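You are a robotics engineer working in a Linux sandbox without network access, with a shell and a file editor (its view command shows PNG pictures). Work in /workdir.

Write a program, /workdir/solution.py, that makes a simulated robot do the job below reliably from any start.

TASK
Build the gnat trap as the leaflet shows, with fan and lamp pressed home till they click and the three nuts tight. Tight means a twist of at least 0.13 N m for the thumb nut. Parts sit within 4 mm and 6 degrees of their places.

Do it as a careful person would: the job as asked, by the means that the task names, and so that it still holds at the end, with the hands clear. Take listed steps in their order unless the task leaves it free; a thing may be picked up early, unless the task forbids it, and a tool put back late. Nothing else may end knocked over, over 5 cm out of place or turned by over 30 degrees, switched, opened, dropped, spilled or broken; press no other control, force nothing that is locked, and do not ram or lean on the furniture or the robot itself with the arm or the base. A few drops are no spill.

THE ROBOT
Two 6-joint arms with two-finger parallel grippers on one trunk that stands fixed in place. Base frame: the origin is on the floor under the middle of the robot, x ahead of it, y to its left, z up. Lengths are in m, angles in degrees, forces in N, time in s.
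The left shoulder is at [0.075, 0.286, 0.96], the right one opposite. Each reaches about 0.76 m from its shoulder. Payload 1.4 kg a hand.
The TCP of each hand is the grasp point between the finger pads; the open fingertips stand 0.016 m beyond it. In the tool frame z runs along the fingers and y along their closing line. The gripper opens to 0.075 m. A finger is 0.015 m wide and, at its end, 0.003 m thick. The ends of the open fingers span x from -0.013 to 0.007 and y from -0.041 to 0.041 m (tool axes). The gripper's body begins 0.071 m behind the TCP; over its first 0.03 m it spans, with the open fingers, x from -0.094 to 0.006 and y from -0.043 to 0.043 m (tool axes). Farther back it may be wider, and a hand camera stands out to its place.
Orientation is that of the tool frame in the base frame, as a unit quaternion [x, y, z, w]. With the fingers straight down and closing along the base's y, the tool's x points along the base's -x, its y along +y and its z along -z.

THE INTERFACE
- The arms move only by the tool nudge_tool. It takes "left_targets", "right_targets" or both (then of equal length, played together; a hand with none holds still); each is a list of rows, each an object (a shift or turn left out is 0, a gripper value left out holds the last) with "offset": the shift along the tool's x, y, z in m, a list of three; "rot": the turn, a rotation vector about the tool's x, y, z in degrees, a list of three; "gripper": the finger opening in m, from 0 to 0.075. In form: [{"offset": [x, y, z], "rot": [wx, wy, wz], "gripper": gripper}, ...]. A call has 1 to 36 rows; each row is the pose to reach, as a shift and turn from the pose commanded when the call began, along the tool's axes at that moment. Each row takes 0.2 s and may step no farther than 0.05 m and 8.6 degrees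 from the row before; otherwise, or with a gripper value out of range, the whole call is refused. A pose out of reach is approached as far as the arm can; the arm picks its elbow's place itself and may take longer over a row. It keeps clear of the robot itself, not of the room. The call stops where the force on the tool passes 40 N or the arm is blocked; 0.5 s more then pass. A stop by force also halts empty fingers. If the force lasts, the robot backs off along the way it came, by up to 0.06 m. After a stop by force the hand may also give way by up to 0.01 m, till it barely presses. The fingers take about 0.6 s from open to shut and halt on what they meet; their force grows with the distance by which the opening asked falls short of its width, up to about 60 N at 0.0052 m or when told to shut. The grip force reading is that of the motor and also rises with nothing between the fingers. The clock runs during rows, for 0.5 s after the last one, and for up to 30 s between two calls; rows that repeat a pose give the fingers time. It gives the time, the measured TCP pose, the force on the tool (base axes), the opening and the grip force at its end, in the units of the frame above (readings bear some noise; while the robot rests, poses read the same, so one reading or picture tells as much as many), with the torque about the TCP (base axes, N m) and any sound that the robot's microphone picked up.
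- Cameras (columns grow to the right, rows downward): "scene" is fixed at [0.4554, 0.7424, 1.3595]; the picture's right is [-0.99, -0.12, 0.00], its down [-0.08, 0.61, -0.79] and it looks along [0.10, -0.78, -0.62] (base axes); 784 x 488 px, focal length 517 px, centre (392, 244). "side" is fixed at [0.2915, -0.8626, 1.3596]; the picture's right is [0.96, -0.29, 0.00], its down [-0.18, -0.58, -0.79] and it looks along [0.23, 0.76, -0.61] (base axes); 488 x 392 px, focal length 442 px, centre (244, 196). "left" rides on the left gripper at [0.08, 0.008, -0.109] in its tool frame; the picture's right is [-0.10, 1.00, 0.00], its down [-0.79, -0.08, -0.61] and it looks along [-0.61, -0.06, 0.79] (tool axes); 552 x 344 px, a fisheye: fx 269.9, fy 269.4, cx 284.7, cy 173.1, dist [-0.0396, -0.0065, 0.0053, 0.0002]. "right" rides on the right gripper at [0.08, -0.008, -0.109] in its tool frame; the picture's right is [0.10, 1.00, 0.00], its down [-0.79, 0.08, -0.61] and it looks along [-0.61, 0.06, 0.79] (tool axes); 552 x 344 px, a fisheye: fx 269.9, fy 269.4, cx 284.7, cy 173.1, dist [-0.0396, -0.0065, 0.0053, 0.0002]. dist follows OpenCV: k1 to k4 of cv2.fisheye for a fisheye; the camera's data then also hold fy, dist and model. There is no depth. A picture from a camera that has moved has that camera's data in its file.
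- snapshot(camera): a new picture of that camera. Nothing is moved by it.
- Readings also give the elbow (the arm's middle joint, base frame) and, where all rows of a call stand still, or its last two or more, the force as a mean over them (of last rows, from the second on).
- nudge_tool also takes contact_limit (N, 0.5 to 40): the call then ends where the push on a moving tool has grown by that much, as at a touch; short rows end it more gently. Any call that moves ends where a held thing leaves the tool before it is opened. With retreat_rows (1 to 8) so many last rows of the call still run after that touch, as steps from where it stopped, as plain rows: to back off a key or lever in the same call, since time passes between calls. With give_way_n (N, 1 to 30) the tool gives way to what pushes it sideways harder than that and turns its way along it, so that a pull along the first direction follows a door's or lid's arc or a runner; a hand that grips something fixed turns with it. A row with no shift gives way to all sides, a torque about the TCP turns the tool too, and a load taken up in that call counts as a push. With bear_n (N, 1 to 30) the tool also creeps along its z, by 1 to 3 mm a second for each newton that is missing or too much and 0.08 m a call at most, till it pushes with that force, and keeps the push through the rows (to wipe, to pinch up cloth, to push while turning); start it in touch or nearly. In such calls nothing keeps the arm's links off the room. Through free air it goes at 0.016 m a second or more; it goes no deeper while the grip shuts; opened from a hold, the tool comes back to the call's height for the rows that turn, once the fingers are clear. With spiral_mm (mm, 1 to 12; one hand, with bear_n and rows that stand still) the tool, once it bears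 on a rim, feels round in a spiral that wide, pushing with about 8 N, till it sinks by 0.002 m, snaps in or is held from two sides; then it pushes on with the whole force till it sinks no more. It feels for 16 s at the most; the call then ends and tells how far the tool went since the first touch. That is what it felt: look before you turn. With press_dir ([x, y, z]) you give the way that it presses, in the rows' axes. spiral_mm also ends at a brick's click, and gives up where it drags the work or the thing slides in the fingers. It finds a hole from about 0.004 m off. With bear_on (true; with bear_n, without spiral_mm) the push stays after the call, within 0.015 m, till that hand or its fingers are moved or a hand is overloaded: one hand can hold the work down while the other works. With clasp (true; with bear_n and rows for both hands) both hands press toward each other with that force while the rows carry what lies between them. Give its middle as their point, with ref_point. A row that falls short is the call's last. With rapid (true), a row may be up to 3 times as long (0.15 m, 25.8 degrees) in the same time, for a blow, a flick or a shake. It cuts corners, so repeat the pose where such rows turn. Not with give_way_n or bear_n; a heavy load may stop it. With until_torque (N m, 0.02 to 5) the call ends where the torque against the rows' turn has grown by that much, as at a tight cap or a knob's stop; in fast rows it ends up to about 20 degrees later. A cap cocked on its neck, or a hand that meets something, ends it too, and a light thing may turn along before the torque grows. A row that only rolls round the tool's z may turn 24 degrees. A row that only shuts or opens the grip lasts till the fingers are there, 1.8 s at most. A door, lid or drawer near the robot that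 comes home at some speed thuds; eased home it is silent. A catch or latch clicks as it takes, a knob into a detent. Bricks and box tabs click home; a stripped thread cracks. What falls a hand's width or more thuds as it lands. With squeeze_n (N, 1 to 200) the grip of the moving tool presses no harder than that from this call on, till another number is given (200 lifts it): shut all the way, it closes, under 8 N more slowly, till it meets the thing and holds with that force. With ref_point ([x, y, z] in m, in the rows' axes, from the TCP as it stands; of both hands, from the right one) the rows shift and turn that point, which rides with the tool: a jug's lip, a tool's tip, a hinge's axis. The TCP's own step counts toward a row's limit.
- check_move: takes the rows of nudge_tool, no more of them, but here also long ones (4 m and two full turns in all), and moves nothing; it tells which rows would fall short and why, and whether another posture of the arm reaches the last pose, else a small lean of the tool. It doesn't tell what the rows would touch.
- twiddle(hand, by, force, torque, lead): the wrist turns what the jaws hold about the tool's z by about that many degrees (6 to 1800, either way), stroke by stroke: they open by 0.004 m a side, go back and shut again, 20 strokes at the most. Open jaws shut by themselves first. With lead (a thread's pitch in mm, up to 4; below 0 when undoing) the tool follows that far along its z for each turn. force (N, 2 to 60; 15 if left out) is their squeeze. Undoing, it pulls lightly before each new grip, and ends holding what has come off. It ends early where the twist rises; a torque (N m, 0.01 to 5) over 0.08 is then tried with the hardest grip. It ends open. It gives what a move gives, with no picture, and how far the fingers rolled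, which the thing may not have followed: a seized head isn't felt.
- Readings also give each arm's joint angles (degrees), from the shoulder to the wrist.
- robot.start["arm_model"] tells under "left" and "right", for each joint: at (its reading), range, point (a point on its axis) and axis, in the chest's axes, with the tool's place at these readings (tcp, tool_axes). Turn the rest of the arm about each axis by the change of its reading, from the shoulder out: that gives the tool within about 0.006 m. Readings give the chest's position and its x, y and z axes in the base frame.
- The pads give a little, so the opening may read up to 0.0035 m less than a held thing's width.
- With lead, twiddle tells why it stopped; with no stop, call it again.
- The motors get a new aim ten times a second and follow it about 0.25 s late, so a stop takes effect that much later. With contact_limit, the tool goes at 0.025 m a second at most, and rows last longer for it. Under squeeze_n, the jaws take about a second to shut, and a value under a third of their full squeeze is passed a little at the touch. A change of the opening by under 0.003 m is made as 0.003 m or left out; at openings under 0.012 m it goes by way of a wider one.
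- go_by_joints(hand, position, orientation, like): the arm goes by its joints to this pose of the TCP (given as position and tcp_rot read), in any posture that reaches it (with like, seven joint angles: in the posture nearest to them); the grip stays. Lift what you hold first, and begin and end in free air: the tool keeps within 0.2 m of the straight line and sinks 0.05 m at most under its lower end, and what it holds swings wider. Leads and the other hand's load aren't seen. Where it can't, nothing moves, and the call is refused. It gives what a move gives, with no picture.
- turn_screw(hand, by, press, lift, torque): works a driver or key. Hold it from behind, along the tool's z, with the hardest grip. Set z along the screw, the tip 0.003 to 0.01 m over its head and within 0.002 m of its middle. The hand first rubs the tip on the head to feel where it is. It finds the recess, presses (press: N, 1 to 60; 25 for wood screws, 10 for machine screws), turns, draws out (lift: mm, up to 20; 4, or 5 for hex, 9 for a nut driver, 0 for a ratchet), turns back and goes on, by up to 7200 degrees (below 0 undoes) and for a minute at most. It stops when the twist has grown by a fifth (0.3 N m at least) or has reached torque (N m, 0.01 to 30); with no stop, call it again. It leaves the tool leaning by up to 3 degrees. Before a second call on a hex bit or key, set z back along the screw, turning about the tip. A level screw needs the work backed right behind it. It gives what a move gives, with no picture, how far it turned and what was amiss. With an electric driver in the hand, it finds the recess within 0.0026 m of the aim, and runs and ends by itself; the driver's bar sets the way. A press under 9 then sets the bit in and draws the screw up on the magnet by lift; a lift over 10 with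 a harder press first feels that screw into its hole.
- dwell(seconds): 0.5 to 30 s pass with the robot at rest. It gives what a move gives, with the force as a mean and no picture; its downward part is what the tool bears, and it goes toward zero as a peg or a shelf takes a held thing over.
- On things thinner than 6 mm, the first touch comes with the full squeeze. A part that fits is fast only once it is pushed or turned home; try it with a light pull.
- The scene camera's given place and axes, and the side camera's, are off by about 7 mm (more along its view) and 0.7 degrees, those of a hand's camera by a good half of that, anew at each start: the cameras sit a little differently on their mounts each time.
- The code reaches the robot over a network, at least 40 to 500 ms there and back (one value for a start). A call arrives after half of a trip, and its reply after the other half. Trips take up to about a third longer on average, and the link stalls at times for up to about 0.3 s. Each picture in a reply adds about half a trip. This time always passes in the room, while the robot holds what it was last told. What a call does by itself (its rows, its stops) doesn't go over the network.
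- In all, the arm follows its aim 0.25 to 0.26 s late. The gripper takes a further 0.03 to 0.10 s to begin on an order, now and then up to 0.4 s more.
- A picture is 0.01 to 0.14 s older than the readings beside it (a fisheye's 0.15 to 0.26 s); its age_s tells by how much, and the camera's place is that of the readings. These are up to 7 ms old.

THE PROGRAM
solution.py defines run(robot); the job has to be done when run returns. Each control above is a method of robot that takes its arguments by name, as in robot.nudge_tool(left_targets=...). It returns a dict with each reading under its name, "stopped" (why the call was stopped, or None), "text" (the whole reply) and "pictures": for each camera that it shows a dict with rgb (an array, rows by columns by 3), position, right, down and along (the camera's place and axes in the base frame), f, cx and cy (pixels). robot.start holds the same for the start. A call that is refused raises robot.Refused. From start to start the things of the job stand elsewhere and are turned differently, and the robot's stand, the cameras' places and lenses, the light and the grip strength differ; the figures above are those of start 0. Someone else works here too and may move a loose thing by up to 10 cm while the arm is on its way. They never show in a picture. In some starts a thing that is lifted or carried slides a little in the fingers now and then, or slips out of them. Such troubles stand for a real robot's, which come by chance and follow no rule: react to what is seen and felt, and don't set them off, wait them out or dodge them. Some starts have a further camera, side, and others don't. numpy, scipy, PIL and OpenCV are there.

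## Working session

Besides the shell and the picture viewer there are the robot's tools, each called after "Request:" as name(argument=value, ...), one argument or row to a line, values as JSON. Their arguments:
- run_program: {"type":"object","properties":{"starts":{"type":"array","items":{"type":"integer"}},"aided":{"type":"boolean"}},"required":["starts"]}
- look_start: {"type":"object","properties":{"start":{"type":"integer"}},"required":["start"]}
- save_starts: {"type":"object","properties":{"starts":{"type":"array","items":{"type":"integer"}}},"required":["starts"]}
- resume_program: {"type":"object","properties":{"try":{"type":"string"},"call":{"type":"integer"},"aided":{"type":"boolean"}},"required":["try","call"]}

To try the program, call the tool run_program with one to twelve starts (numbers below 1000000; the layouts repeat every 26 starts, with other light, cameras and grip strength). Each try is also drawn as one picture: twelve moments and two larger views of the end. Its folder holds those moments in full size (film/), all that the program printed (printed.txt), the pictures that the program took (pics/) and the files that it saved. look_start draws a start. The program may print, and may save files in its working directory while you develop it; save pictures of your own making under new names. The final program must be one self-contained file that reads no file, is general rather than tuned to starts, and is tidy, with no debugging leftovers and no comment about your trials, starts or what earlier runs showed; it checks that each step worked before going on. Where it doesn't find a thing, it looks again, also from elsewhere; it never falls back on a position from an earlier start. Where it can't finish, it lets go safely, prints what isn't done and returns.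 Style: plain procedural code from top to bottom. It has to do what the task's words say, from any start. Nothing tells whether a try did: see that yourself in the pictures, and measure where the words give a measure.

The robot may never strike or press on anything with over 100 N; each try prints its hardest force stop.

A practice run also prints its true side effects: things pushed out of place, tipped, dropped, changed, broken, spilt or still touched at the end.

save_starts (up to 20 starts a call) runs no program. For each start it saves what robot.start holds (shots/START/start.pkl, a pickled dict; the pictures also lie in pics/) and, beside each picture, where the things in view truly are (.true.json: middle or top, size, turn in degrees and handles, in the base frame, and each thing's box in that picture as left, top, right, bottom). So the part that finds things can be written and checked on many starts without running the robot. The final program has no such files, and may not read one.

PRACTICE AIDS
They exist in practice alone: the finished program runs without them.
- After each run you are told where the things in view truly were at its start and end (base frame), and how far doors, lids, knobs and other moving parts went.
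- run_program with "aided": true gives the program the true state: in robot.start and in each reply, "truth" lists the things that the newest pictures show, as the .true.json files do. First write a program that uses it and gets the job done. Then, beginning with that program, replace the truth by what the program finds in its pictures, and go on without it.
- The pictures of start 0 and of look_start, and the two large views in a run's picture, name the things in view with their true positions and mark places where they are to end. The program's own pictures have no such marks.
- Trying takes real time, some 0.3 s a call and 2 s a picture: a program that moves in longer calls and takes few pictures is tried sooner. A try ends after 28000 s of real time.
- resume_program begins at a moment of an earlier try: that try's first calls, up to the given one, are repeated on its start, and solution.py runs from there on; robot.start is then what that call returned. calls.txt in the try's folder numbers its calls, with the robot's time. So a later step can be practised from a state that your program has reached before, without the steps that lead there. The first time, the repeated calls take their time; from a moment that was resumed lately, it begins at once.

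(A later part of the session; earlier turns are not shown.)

View /workdir/tmp/a.png

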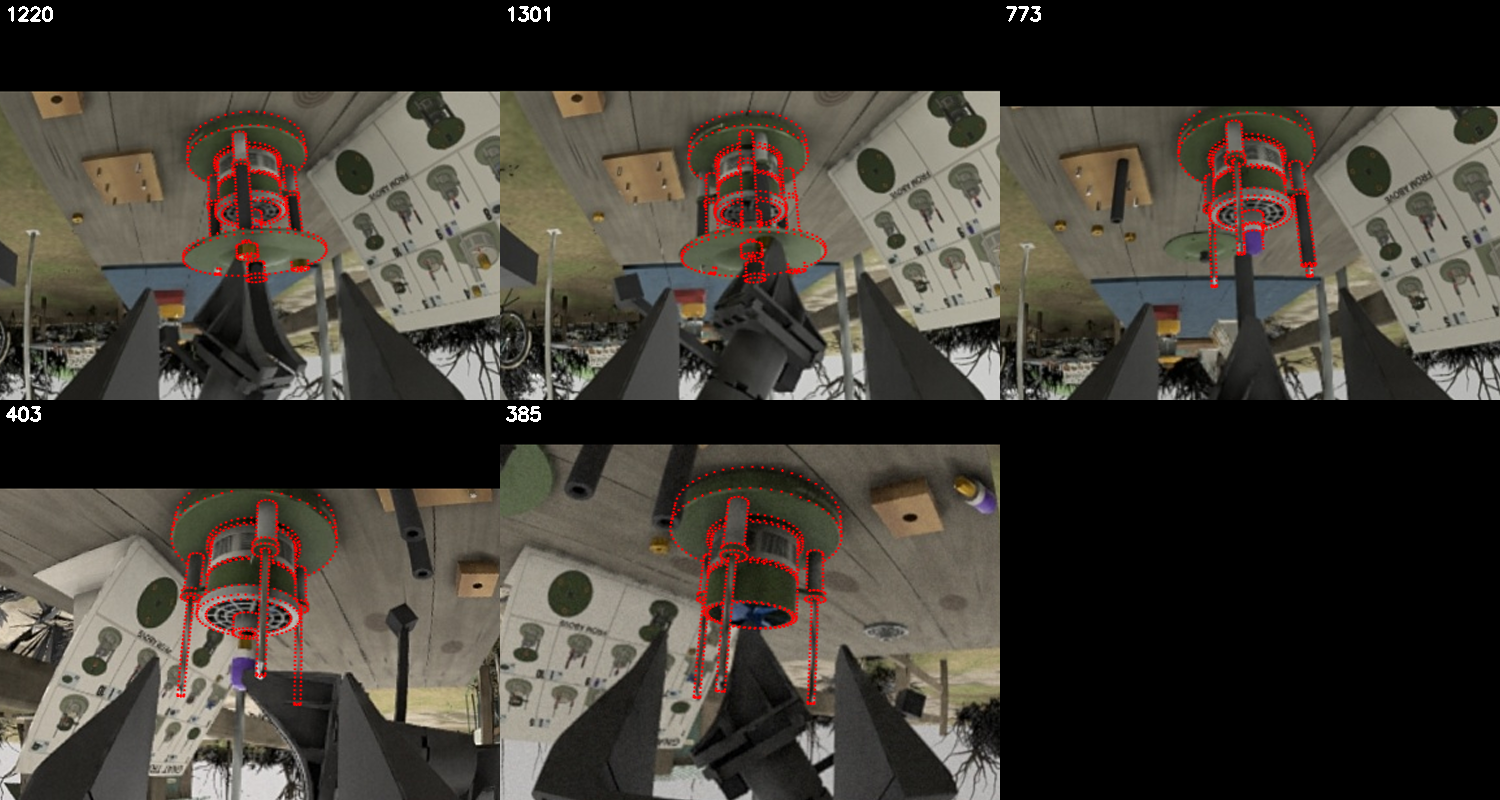

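```bash
cd /workdir && ls && ls src tmp && wc -l src/*.py && cat src/a_arm.py src/b_cal.py src/c_shapes.py
```

```text
lib
old1
pics
runs
shots
solution.py
src
start0
tmp
src:
a_arm.py
b_cal.py
c_shapes.py
d_see.py
e_find.py
f_know.py
g_plan.py
h_move.py
i_hold.py
j_task.py
k_run.py

tmp:
a.png
b.png
ba.py
ba2.py
boxfit.py
build.py
cal0.pkl
cal1.pkl
cal10.pkl
cal11.pkl
cal2.pkl
cal3.pkl
cal4.pkl
cal5.pkl
cal6.pkl
cal7.pkl
cal8.pkl
cal9.pkl
cams.pkl
cc.py
chk.py
dev.py
e.py
e1.py
e2.py
e3.py
ed.py
fail.pkl
feas.py
found0.pkl
found1.pkl
found10.pkl
found11.pkl
found2.pkl
found3.pkl
found4.pkl
found5.pkl
found6.pkl
found7.pkl
found8.pkl
found9.pkl
fr.py
fr2.py
fr3.py
g.pkl
g2.pkl
geo.py
geo1.py
geo2.py
geo3.py
hand.py
hooks.py
hp.py
kfit.py
kin0.py
lg.sh
m.pkl
m1.txt
m2.txt
mask_left.png
mask_right.png
meas.py
mks0.py
mock.py
mock0.txt
mock1.txt
mock10.txt
mock2.txt
mock3.txt
mock4.txt
mock5.txt
mockextra.py
mont.py
o1
o2
ortho.py
ov.py
pl.py
q.py
rect.py
rv.py
s0
sheet.py
sheet0.png
sheet12.png
sheet18.png
sheet24.png
sheet6.png
sv.py
t.py
t1.py
t2.py
t3.py
t4.py
t5.py
truth.py
x.py
x1.py
x2.py
x3.py
x4.py
x_chk.py
x_fric.py
zoom.py
  119 src/a_arm.py
  145 src/b_cal.py
  159 src/c_shapes.py
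  114 src/d_see.py
  174 src/e_find.py
  161 src/f_know.py
  126 src/g_plan.py
  203 src/h_move.py
  161 src/i_hold.py
  315 src/j_task.py
   72 src/k_run.py
 1749 total
"""Builds the gnat trap as its leaflet shows.

Lengths are in mm and angles in degrees. The world frame is the robot's base frame with z
counted from the table top; a pose is a 4 x 4 matrix.
"""
import copy
import itertools
import math
import re
from collections import Counter

import cv2
import numpy as np
from numpy.linalg import inv, norm
from scipy.spatial import ConvexHull
from scipy.spatial.distance import cdist
from scipy.spatial.transform import Rotation

# ------------------------------------------------------------------------------- geometry

X, Y, Z = range(3)


def shift(*offset):
    pose = np.eye(4)
    pose[:3, 3] = np.hstack(offset)
    return pose


def spin(axis, angle):
    pose = np.eye(4)
    i, j = (axis + 1) % 3, (axis + 2) % 3
    pose[i, i] = pose[j, j] = math.cos(math.radians(angle))
    pose[j, i] = math.sin(math.radians(angle))
    pose[i, j] = -pose[j, i]
    return pose


def screw(step):
    """The pose for a shift and a rotation vector, given as six numbers."""
    pose = shift(step[:3])
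    pose[:3, :3] = cv2.Rodrigues(np.radians(step[3:]))[0]
    return pose


def unscrew(pose):
    return np.r_[pose[:3, 3], Rotation.from_matrix(pose[:3, :3]).as_rotvec(degrees=True)]


def apply(pose, points):
    return np.asarray(points) @ pose[:3, :3].T + pose[:3, 3]


def unit(vectors):
    return vectors / (norm(vectors, axis=-1, keepdims=True) + 1e-12)


def bearing(vector):
    return math.degrees(math.atan2(vector[1], vector[0]))


def pointing(heading, pitch, roll=0):
    """Tool axes with the fingers raised by pitch from straight down, toward the heading."""
    return spin(Z, heading) @ spin(Y, -pitch) @ spin(X, roll) @ spin(Y, 180)


def between(start, end, step=20, turn=5):
    """Poses along the straight way from start to end, without the start."""
    way = unscrew(inv(start) @ end)
    count = max(1, math.ceil(max(norm(way[:3]) / step, norm(way[3:]) / turn)))
    return [start @ screw(way * (i + 1) / count) for i in range(count)]


# ------------------------------------------------------------------------------- the arms

TABLE = 720
SIDE = {'left': 1, 'right': -1}
OTHER = {'left': 'right', 'right': 'left'}
SHOULDER = {hand: np.array([60, 300 * side, 960 - TABLE]) for hand, side in SIDE.items()}
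LINKS = np.array([[20, 0, 0], [0, 0, 264], [245, 0, 60], [0, 0, -74], [-44, 0, -166.3]])
LOWEST = np.array([-148, -88, 14, -88, 2, -118])
HIGHEST = np.array([173, 118, 175, 88, 178, 118])


def chain(hand, q, stretch=(0, 0, 0)):
    """Poses of the shoulder, elbow, wrist pitch joint, wrist centre and tool."""
    side = SIDE[hand]
    turns = [spin(Z, -side * q[0]), spin(Y, q[1]), spin(Y, q[2] - 90), spin(Y, q[3] - 90),
             spin(X, side * (q[4] - 90)) @ spin(Z, side * q[5])]
    poses = [shift(SHOULDER[hand])]
    for turn, link, more in zip(turns, LINKS, (0, *stretch, 0)):
        poses.append(poses[-1] @ turn @ shift(link * (1 + more)))
    return poses[1:-1] + [poses[-1] @ spin(Y, 180)]


def joints_for(hand, pose):
    """Joint angles for a tool pose; the elbow's is negative where the pose is too far."""
    side = SIDE[hand]
    wrist = apply(pose, LINKS[4]) - SHOULDER[hand]
    swing = bearing(wrist)
    axes = spin(Z, -swing) @ pose @ spin(Y, 180)
    tilt = math.atan2(axes[0, 2], axes[2, 2])
    out = math.hypot(*wrist[:2]) - 20 + 74 * math.sin(tilt)
    up = wrist[2] + 74 * math.cos(tilt)
    span, upper, fore = math.hypot(out, up), 264, math.hypot(245, 60)
    bend = math.acos(max(-1, min(1, (span ** 2 - upper ** 2 - fore ** 2) / (2 * upper * fore))))
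    lean = math.atan2(out, up) - math.atan2(fore * math.sin(bend), upper + fore * math.cos(bend))
    elbow = bend + math.atan2(60, 245) - max(0, span - upper - fore) / 100
    return np.degrees([-side * math.radians(swing), lean, elbow, tilt + math.pi - lean - elbow,
                       math.pi / 2 - side * math.asin(max(-1, min(1, axes[1, 2]))),
                       side * math.atan2(axes[1, 0], axes[1, 1])])


def slack(q):
    """Degrees left to the nearest joint limit; 2.5 mm left to the full stretch count as one."""
    bend = math.radians(q[2] - LOWEST[2])
    return min(np.delete(q - LOWEST, 2).min(), (HIGHEST - q).min(), 26 * bend ** 2 if bend > 0 else 40 * bend)


# ------------------------------------------------------------------------------- true hand poses

# An arm's errors: joint offsets, joint flex under weight, the shoulder's pose, link lengths,
# the camera's mount, and the joints' play, which changes with every move.
OFFSET, FLEX, STAND, STRETCH = slice(0, 6), slice(6, 10), slice(10, 16), slice(16, 19)
MOUNT, PLAY, ERRORS = slice(19, 25), slice(25, 31), 31
ERROR_SPREAD = np.r_[[2] * 6, 0.1, 0.15, 0.4, 0.4, 5, 5, 8, 0.8, 0.8, 0.1, 0.002, 0.002, 0.002,
                     3, 3, 3, 0.5, 0.5, 0.5, [0.12] * 6]
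CAMERA = {hand: shift(79.7, 8 * side, -108.9) @ spin(Z, 5.6 * side) @ spin(Y, -37.72)
          @ spin(Z, 90) for hand, side in SIDE.items()}


def true_hand(hand, q, errors):
    """The tool's true pose at these joint readings."""
    *joints, tool = chain(hand, q)
    masses = [(1.4, (joints[0] + joints[1])[:3, 3] / 2), (1, (joints[1] + joints[2])[:3, 3] / 2),
              (0.5, joints[2][:3, 3]), (0.4, joints[3][:3, 3]), (0.7, apply(tool, [-35, 0, -110]))]
    axes = [joints[0][:3, Y]] * 3 + [joints[3][:3, X] * SIDE[hand]]
    q = q + errors[OFFSET] + errors[PLAY]
    for i, (joint, axis, first) in enumerate(zip(joints, axes, (0, 1, 3, 4))):
        lever = sum(mass * (place - joint[:3, 3]) for mass, place in masses[first:])
        q[i + 1] += errors[FLEX][i] * (lever[X] * axis[Y] - lever[Y] * axis[X]) / 100
    stand = shift(SHOULDER[hand]) @ screw(errors[STAND]) @ shift(-SHOULDER[hand])
    return stand @ chain(hand, q, errors[STRETCH])[-1]


def true_camera(hand, q, errors):
    return true_hand(hand, q, errors) @ CAMERA[hand] @ screw(errors[MOUNT])


def sensitivity(place, hand, q, errors):
    """How the hand or camera moves in the world for a unit of each error."""
    back = inv(place(hand, q, errors))
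    return np.array([unscrew(place(hand, q, errors + step) @ back)
                     for step in np.eye(ERRORS) * 1e-5]).T / 1e-5


def project(lens, points):
    """Pixels of points given in the camera's frame."""
    across = norm(points[..., :2], axis=-1, keepdims=True) + 1e-9
    angle = np.arctan2(across, points[..., 2:])
    angle = angle * np.polyval([*lens['dist'][::-1], 1], np.minimum(angle, 1.4) ** 2)
    return points[..., :2] / across * angle * [lens['f'], lens['fy']] + [lens['cx'], lens['cy']]


def rays(lens, pixels):
    flat = (pixels - [lens['cx'], lens['cy']]) / [lens['f'], lens['fy']]
    angle = bent = norm(flat, axis=-1, keepdims=True)
    for _ in range(6):
        angle = bent / np.polyval([*lens['dist'][::-1], 1], angle ** 2)
    return np.concatenate([unit(flat) * np.sin(angle), np.cos(angle)], -1)


def features(view, pixels):
    """Rays and looks of the features in a picture that is resampled at these pixels."""
    pixels = pixels.astype(np.float32)
    grey = cv2.remap(view['rgb'].mean(2), pixels, None, cv2.INTER_CUBIC)
    grey = cv2.GaussianBlur(grey, (0, 0), 0.7) - cv2.GaussianBlur(grey, (0, 0), 8)
    grey = 128 + 50 * grey / np.sqrt(cv2.GaussianBlur(grey ** 2, (0, 0), 8) + 4)
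    sift = cv2.SIFT_create(1500, contrastThreshold=0.005, enable_precise_upscale=True)
    points, looks = sift.detectAndCompute(grey.clip(0, 255).astype(np.uint8),
                                          cv2.remap(view['free'], pixels, None, cv2.INTER_NEAREST))
    spots = cv2.remap(pixels, np.float32([[point.pt for point in points]]), None, cv2.INTER_LINEAR)
    return rays(view, spots[0].astype(float)), np.sqrt(looks / looks.sum(1, keepdims=True))


def table_grid(step, height=0):
    along, across = np.arange(220, 860, step), np.arange(-750, 750, step)
    return np.dstack(np.broadcast_arrays(along[:, None], across, height))


def feature_matches(views):
    """For all matched features: the two views' numbers and the two rays."""
    matches = []
    for flatten in (False, True):
        found = []
        for i, view in enumerate(views):
            if flatten:
                table = apply(inv(view['pose']), table_grid(1.25))
                pixels = np.where(norm(table, axis=2, keepdims=True) < 520, project(view, table), -9)
            else:
                pixels = np.dstack(np.indices(view['free'].shape)[::-1])
            ray, looks = features(view, pixels)
            for j, (other_ray, other_looks) in enumerate(found):
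                unlike = 1 - looks @ other_looks.T
                best = unlike.argmin(1)
                first, second = np.partition(unlike, 1, axis=1)[:, :2].T
                good = (unlike.argmin(0)[best] == np.arange(len(best))) & (first < 0.6 * second)
                matches += [(i, j, a, b) for a, b in zip(ray[good], other_ray[best[good]])]
            found.append((ray, looks))
    return [np.array(column) for column in zip(*matches)]


def mismatch(eye_a, ray_a, eye_b, ray_b):
    """In pixels: by how much two rays miss each other, and how far they meet off the table."""
    normal_a, normal_b = np.cross(eye_a - eye_b, ray_a), np.cross(eye_a - eye_b, ray_b)
    miss = (normal_a * ray_b).sum(1) / np.sqrt((normal_a ** 2 + normal_b ** 2).sum(1))
    down_a, down_b = np.maximum(-ray_a[:, 2:], 0.05), np.maximum(-ray_b[:, 2:], 0.05)
    apart = eye_a + ray_a * eye_a[:, 2:] / down_a - eye_b - ray_b * eye_b[:, 2:] / down_b
    along = (apart * unit(np.cross(normal_a, [0, 0, 1]))).sum(1)
    off = along / np.hypot(eye_a[:, 2:] / down_a ** 2, eye_b[:, 2:] / down_b ** 2)[:, 0]
    return 270 * np.r_[miss, np.where(np.minimum(down_a, down_b)[:, 0] > 0.4, off, 1)]


def calibrate(views):
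    """Finds both arms' errors from features seen in several views, and each view's pose.

    Gives the errors, their covariance and the places of the features that agree.
    """
    first, second, ray_a, ray_b = feature_matches(views)
    spread = np.r_[ERROR_SPREAD, ERROR_SPREAD, np.tile(ERROR_SPREAD[PLAY], len(views))]
    slots = [np.r_[np.arange(PLAY.start) + ERRORS * (view['hand'] == 'right'),
                   np.arange(6) + 2 * ERRORS + 6 * i] for i, view in enumerate(views)]
    errors, rows = np.zeros(len(spread)), np.arange(2 * len(first))
    for turn, width in enumerate(np.r_[np.geomspace(25, 0.6, 18), [0.6] * 6]):
        if turn % 6 == 0:
            effect = np.zeros((len(views), 6, len(spread)))
            for view, slot, block in zip(views, slots, effect):
                block[:, slot] = sensitivity(true_camera, view['hand'], view['q'], errors[slot])
        for view, slot in zip(views, slots):
            view['pose'] = true_camera(view['hand'], view['q'], errors[slot])
        poses = np.array([view['pose'] for view in views])

        def seen(number, ray, step=np.zeros(6)):
            moved = (screw(step) @ poses)[number]
            return moved[:, :3, 3], np.einsum('nij,nj->ni', moved[:, :3, :3], ray)

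        a, b = seen(first, ray_a), seen(second, ray_b)
        miss = mismatch(*a, *b)
        slope = np.zeros((len(rows), len(views), 6))
        for k, step in enumerate(np.eye(6) * 1e-4):
            slope[rows, np.tile(first, 2), k] = mismatch(*seen(first, ray_a, step), *b) - miss
            slope[rows, np.tile(second, 2), k] = mismatch(*a, *seen(second, ray_b, step)) - miss
        weight = 1 / (1 + (miss / width) ** 2) ** 2
        weight[len(first):] *= weight[:len(first)] * 0.5
        slope = slope.reshape(len(rows), -1) / 1e-4
        weighted, flat = slope.T * weight / (0.3 + width ** 2), effect.reshape(-1, len(spread))
        covariance = inv(flat.T @ (weighted @ slope) @ flat + np.diag(spread ** -2.0))
        errors -= covariance @ (flat.T @ (weighted @ miss) + errors / spread ** 2)
    normal = np.cross(a[1], b[1])
    depth = (np.cross(b[0] - a[0], b[1]) * normal).sum(1) / (normal ** 2).sum(1)
    points = (a[0] + a[1] * depth[:, None])[(weight[:len(first)] > 0.2) & (norm(normal, axis=1) > 0.15)]
    return errors[:2 * ERRORS], covariance[:2 * ERRORS, :2 * ERRORS], points


# ------------------------------------------------------------------------------- shapes

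UP = np.array([0.0, 0, 1])
ROD_RING, ROD_TOP = 64, 175
WOOD, GREEN, GREY, BLACK, YELLOW, ORANGE, BLUE, VIOLET, GRASS, UNSEEN = range(10)
BLUNT, SIDES, SHARP = range(3)


def steps(low, high, step):
    return np.linspace(low, high, max(2, math.ceil((high - low) / step) + 1))


def circle(radius, step):
    """Directions round the z axis that lie about a step apart at this radius."""
    angle = np.linspace(0, 2 * math.pi, max(6, int(2 * math.pi * radius / step)), endpoint=False)
    return np.c_[np.cos(angle), np.sin(angle), 0 * angle]


def lattice(xs, ys, zs):
    return np.stack(np.meshgrid(xs, ys, zs, indexing='ij'), -1).reshape(-1, 3).astype(float)


def shape(tubes=(), boxes=(), hulls=(), lines=(), fold=0):
    """A solid that stands on its origin and repeats after a turn by fold (0: any turn).

    A tube is (distance from the axis, inner radius, outer radius, bottom, top, colour, which
    of its edges show); off the axis there are three of it. A box is (xs, ys, zs, colour).
    """
    tubes = np.array([(*apply(spin(Z, angle), [ring, 0, 0])[:2], *rest) for ring, *rest in tubes
                      for angle in ((0, 120, 240) if ring else (0,))]).reshape(-1, 8)
    skin, hulls, lines = [np.zeros((0, 4))], list(hulls), list(lines)
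    for x, y, inner, outer, bottom, top, colour, _ in tubes:
        for radius in steps(inner, outer, 6):
            for z in steps(bottom, top, 4) if radius == outer or 0 < inner == radius else (bottom, top):
                skin.append(np.insert(circle(radius, 5) * radius + [x, y, z], 3, colour, axis=1))
    for *sides, colour in boxes:
        hulls.append(lattice(*sides))
        skin.append(np.insert(lattice(*[steps(*side, 6) for side in sides]), 3, colour, axis=1))
        lines += [(a, b) for a in hulls[-1] for b in hulls[-1] if (a == b).sum() == 2 and (a < b).any()]
    skin = np.vstack(skin)
    corners = np.vstack([skin[:, :3]] + hulls)
    return {'tubes': tubes, 'lines': np.array(lines, float), 'fold': fold,
            'skin': skin[:, :3], 'paint': skin[:, 3].astype(int),
            'corners': corners[ConvexHull(corners).vertices], 'bounds': (corners.min(0), corners.max(0)),
            'hulls': [np.unique(ConvexHull(hull).equations.round(6), axis=0) for hull in hulls]}


def path(*points):
    return list(zip(points, points[1:]))


BLADE = [(8, -4.6), (27.7, -9.6), (32.2, -7.2), (32.2, 7.2), (27.7, 9.6), (8, 4.6)]
BLADES = [[apply(spin(Z, 72 * i) @ shift(0, 0, 4.2) @ spin(X, 17), np.insert(BLADE, 2, face, axis=1))
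           for face in (0.6, -0.7)] for i in range(5)]
SHAPES = {
    'base': shape([(0, 0, 82, 0, 23, GREEN, SHARP), (0, 42.5, 45.6, 24, 30, GREEN, SHARP),
                   (ROD_RING, 0, 3, 24, ROD_TOP, UNSEEN, SHARP)], fold=120),
    'roof': shape([(0, 0, 88, 0, 5, GREEN, SHARP), (0, 0, 38, 5, 10, GREEN, BLUNT),
                   (0, 0, 10.5, 12, 28, BLACK, SHARP), (0, 0, 12, 28, 33, BLACK, SHARP),
                   (ROD_RING, 0, 3.6, 0, 5, UNSEEN, SHARP)], fold=120),
    'duct': shape([(0, 38, 41, 0, 34, GREEN, SHARP), (0, 0, 11.6, 0, 11, UNSEEN, SHARP),
                   (0, 0, 1.5, 11, 20, UNSEEN, BLUNT), (ROD_RING, 3.6, 10, 0, 6, GREEN, SHARP),
                   (49, 0, 8, 0, 6, GREEN, BLUNT)], fold=120),
    'rack': shape([], [((-52, 52), (-75, 75), (0, 10), ORANGE)], fold=180),
    'block': shape([(0, 0, 7, 0, 20, UNSEEN, SHARP)], [((-25, 25), (-30, 30), (0, 20), ORANGE)], fold=180),
    'leaflet': shape([], [((0, 40), (-235, 235), (0, 320), UNSEEN)]),
    'grid': shape([(0, 37.8, 46, 0, 9, GREY, SHARP), (0, 6.9, 13, 9, 24, GREY, SHARP),
                   (0, 13, 37.8, 7, 9, UNSEEN, BLUNT)]),
    'cup': shape([(0, 38, 41, 0, 40, GREY, SHARP), (0, 13.2, 16.6, 4, 10.5, GREY, SHARP),
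                  (0, 0, 38, 0, 4, GREY, BLUNT)]),
    'rotor': shape([(0, 0, 7.7, 0, 19.5, BLUE, SHARP), (0, 8, 28, 3, 5, BLUE, BLUNT),
                    (0, 8, 32, 1, 7, UNSEEN, BLUNT)], hulls=[np.vstack(faces) for faces in BLADES],
                   lines=[line for top, _ in BLADES for line in path(*top)], fold=72),
    'lamp': shape([(0, 0, 10, 21, 40, VIOLET, SIDES), (0, 0, 6, 40, 45, VIOLET, BLUNT),
                   (0, 0, 11, 13, 21, UNSEEN, SHARP), (0, 0, 6, 0, 13, YELLOW, SHARP)]),
    'lure': shape([(0, 0, 12.5, 0, 24, YELLOW, SHARP)]),
    'nut': shape([(0, 3.3, 11, 0, 12, YELLOW, SHARP)]),
    'long': shape([(0, 3.4, 8, 0, 88, BLACK, SHARP)]),
    'short': shape([(0, 3.4, 8, 0, 44, GREY, SHARP)]),
}
# The discs only stand for the blades' colour and bulk; they hide nothing.
SHAPES['rotor']['tubes'] = SHAPES['rotor']['tubes'][:1]

# A finger, from its pad outward; its sections are (far edge, thickness, z).
SECTIONS = [(-4, 2.6, 16), (-21, 5.1, 0), (-35, 7.7, -14), (-55, 16, -32), (-92, 22, -46), (-92, 24, -70)]
FINGER = shape(hulls=[np.vstack([lattice((x, 6.5), (0, y), [z]) for x, y, z in SECTIONS[i:j]])
                      for i, j in ((0, 2), (1, 3), (2, 4), (3, 6))],
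               lines=path((6, 2.9, 12), (6, 5.1, 0), (6, 7.7, -14), (6, 21, -45))
               + path((-6, 0.6, 14), (-21, 0.9, 0), (-40, 2.4, -20)))
PALM = shape(hulls=[lattice((-94, 7), (-43, 43), (-86, -59)),
                    np.vstack([circle(31, 24) * 31 + [-44, 0, z] for z in (-80, -197)]),
                    lattice((-15, 20), (-8, 8), (-126, -114))])
STALK = shape(hulls=[lattice((20, 80), (-12, 12), (-126, -114)),
                     np.vstack([lattice([x], (-22, 22), [z]) for x, z in
                                ((72, -104), (90, -101), (104, -122), (90, -138), (72, -136))])])


def hand_bodies(pose, gap):
    finger = shift(0, gap / 2, 0)
    return [(FINGER, pose @ finger), (FINGER, pose @ np.diag([1, -1, 1, 1]) @ finger),
            (PALM, pose), (STALK, pose)]


def distance(solid, points):
    """How far each point lies outside the solid, at least."""
    tubes = solid['tubes']
    radial = norm(points[:, None, :2] - tubes[:, :2], axis=2)
    across = np.maximum(radial - tubes[:, 3], np.where(tubes[:, 2] > 0, tubes[:, 2] - radial, -99))
    along = np.maximum(tubes[:, 4] - points[:, 2:], points[:, 2:] - tubes[:, 5])
    faces = [(planes[:, :3] @ points.T + planes[:, 3:]).max(0) for planes in solid['hulls']]
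    return np.vstack([np.maximum(across, along).T] + faces).min(0)


def blocked(solid, points, eye, margin):
    """Whether the solid, grown by the margin, lies between each point and the eye."""
    way = eye - points + 1e-9
    x, y, inner, outer, bottom, top = solid['tubes'].T[:6, :, None]
    ends = (np.array([bottom - margin, top + margin]) - points[:, Z]) / way[:, Z]
    enter, leave = ends.min(0).clip(0, 1), ends.max(0).clip(0, 1)
    x, y = points[:, X] - x, points[:, Y] - y
    nearest = -(x * way[:, X] + y * way[:, Y]) / (way[:, :2] ** 2).sum(1)
    radial = [np.hypot(x + at * way[:, X], y + at * way[:, Y])
              for at in (enter, leave, nearest.clip(enter, leave))]
    hit = ((enter < leave) & (radial[2] < outer + margin)
           & (np.maximum(*radial[:2]) > inner - margin)).any(0)
    for planes in solid['hulls']:
        rate = planes[:, :3] @ way.T + 1e-12
        at = (margin - planes[:, 3:] - planes[:, :3] @ points.T) / rate
        hit |= np.where(rate < 0, at, 0).max(0).clip(0) < np.where(rate > 0, at, 1).min(0).clip(max=1)
    return hit


def hidden(bodies, points, eye, margin):
    hit = np.zeros(len(points), bool)
    for solid, pose in bodies:
        hit |= blocked(solid, apply(inv(pose), points), apply(inv(pose), eye), margin)
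    return hit


def outline(solid, eye):
    """Points on the edges that show from the eye, with their tangents and outward directions."""
    edges = []
    for x, y, inner, outer, bottom, top, _, shows in solid['tubes'][solid['tubes'][:, 7] != BLUNT]:
        step = norm(eye - [x, y, (bottom + top) / 2]) / 90
        for radius, sign in ((outer, 1), (inner, -1))[:1 + (inner > 0)] if shows == SHARP else ():
            radial = circle(radius, max(step, math.sqrt(step * radius / 5)))
            edges += [(radial * radius + [x, y, z], np.cross(UP, radial), sign * radial + up * UP)
                      for z, up in ((bottom, -1), (top, 1))]
        away = norm(eye[:2] - [x, y])
        for side in (-1, 1) if away > outer and top - bottom > 7 else ():
            radial = spin(Z, bearing(eye[:2] - [x, y]) + side * math.degrees(math.acos(outer / away)))[:3, X]
            heights = steps(bottom + 1.5, top - 1.5, step ** 2 * 90 / away)
            edges.append((radial * outer + [x, y, 0] + np.outer(heights, UP), UP, radial))
    for a, b in solid['lines']:
        count = math.ceil(norm(b - a) / norm(eye - a) * 70)
        edges.append((a + np.outer(np.arange(count) + 0.5, b - a) / count, unit(b - a), 0))
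    return [np.vstack(column) for column in zip(*[np.broadcast_arrays(*edge) for edge in edges])]
```

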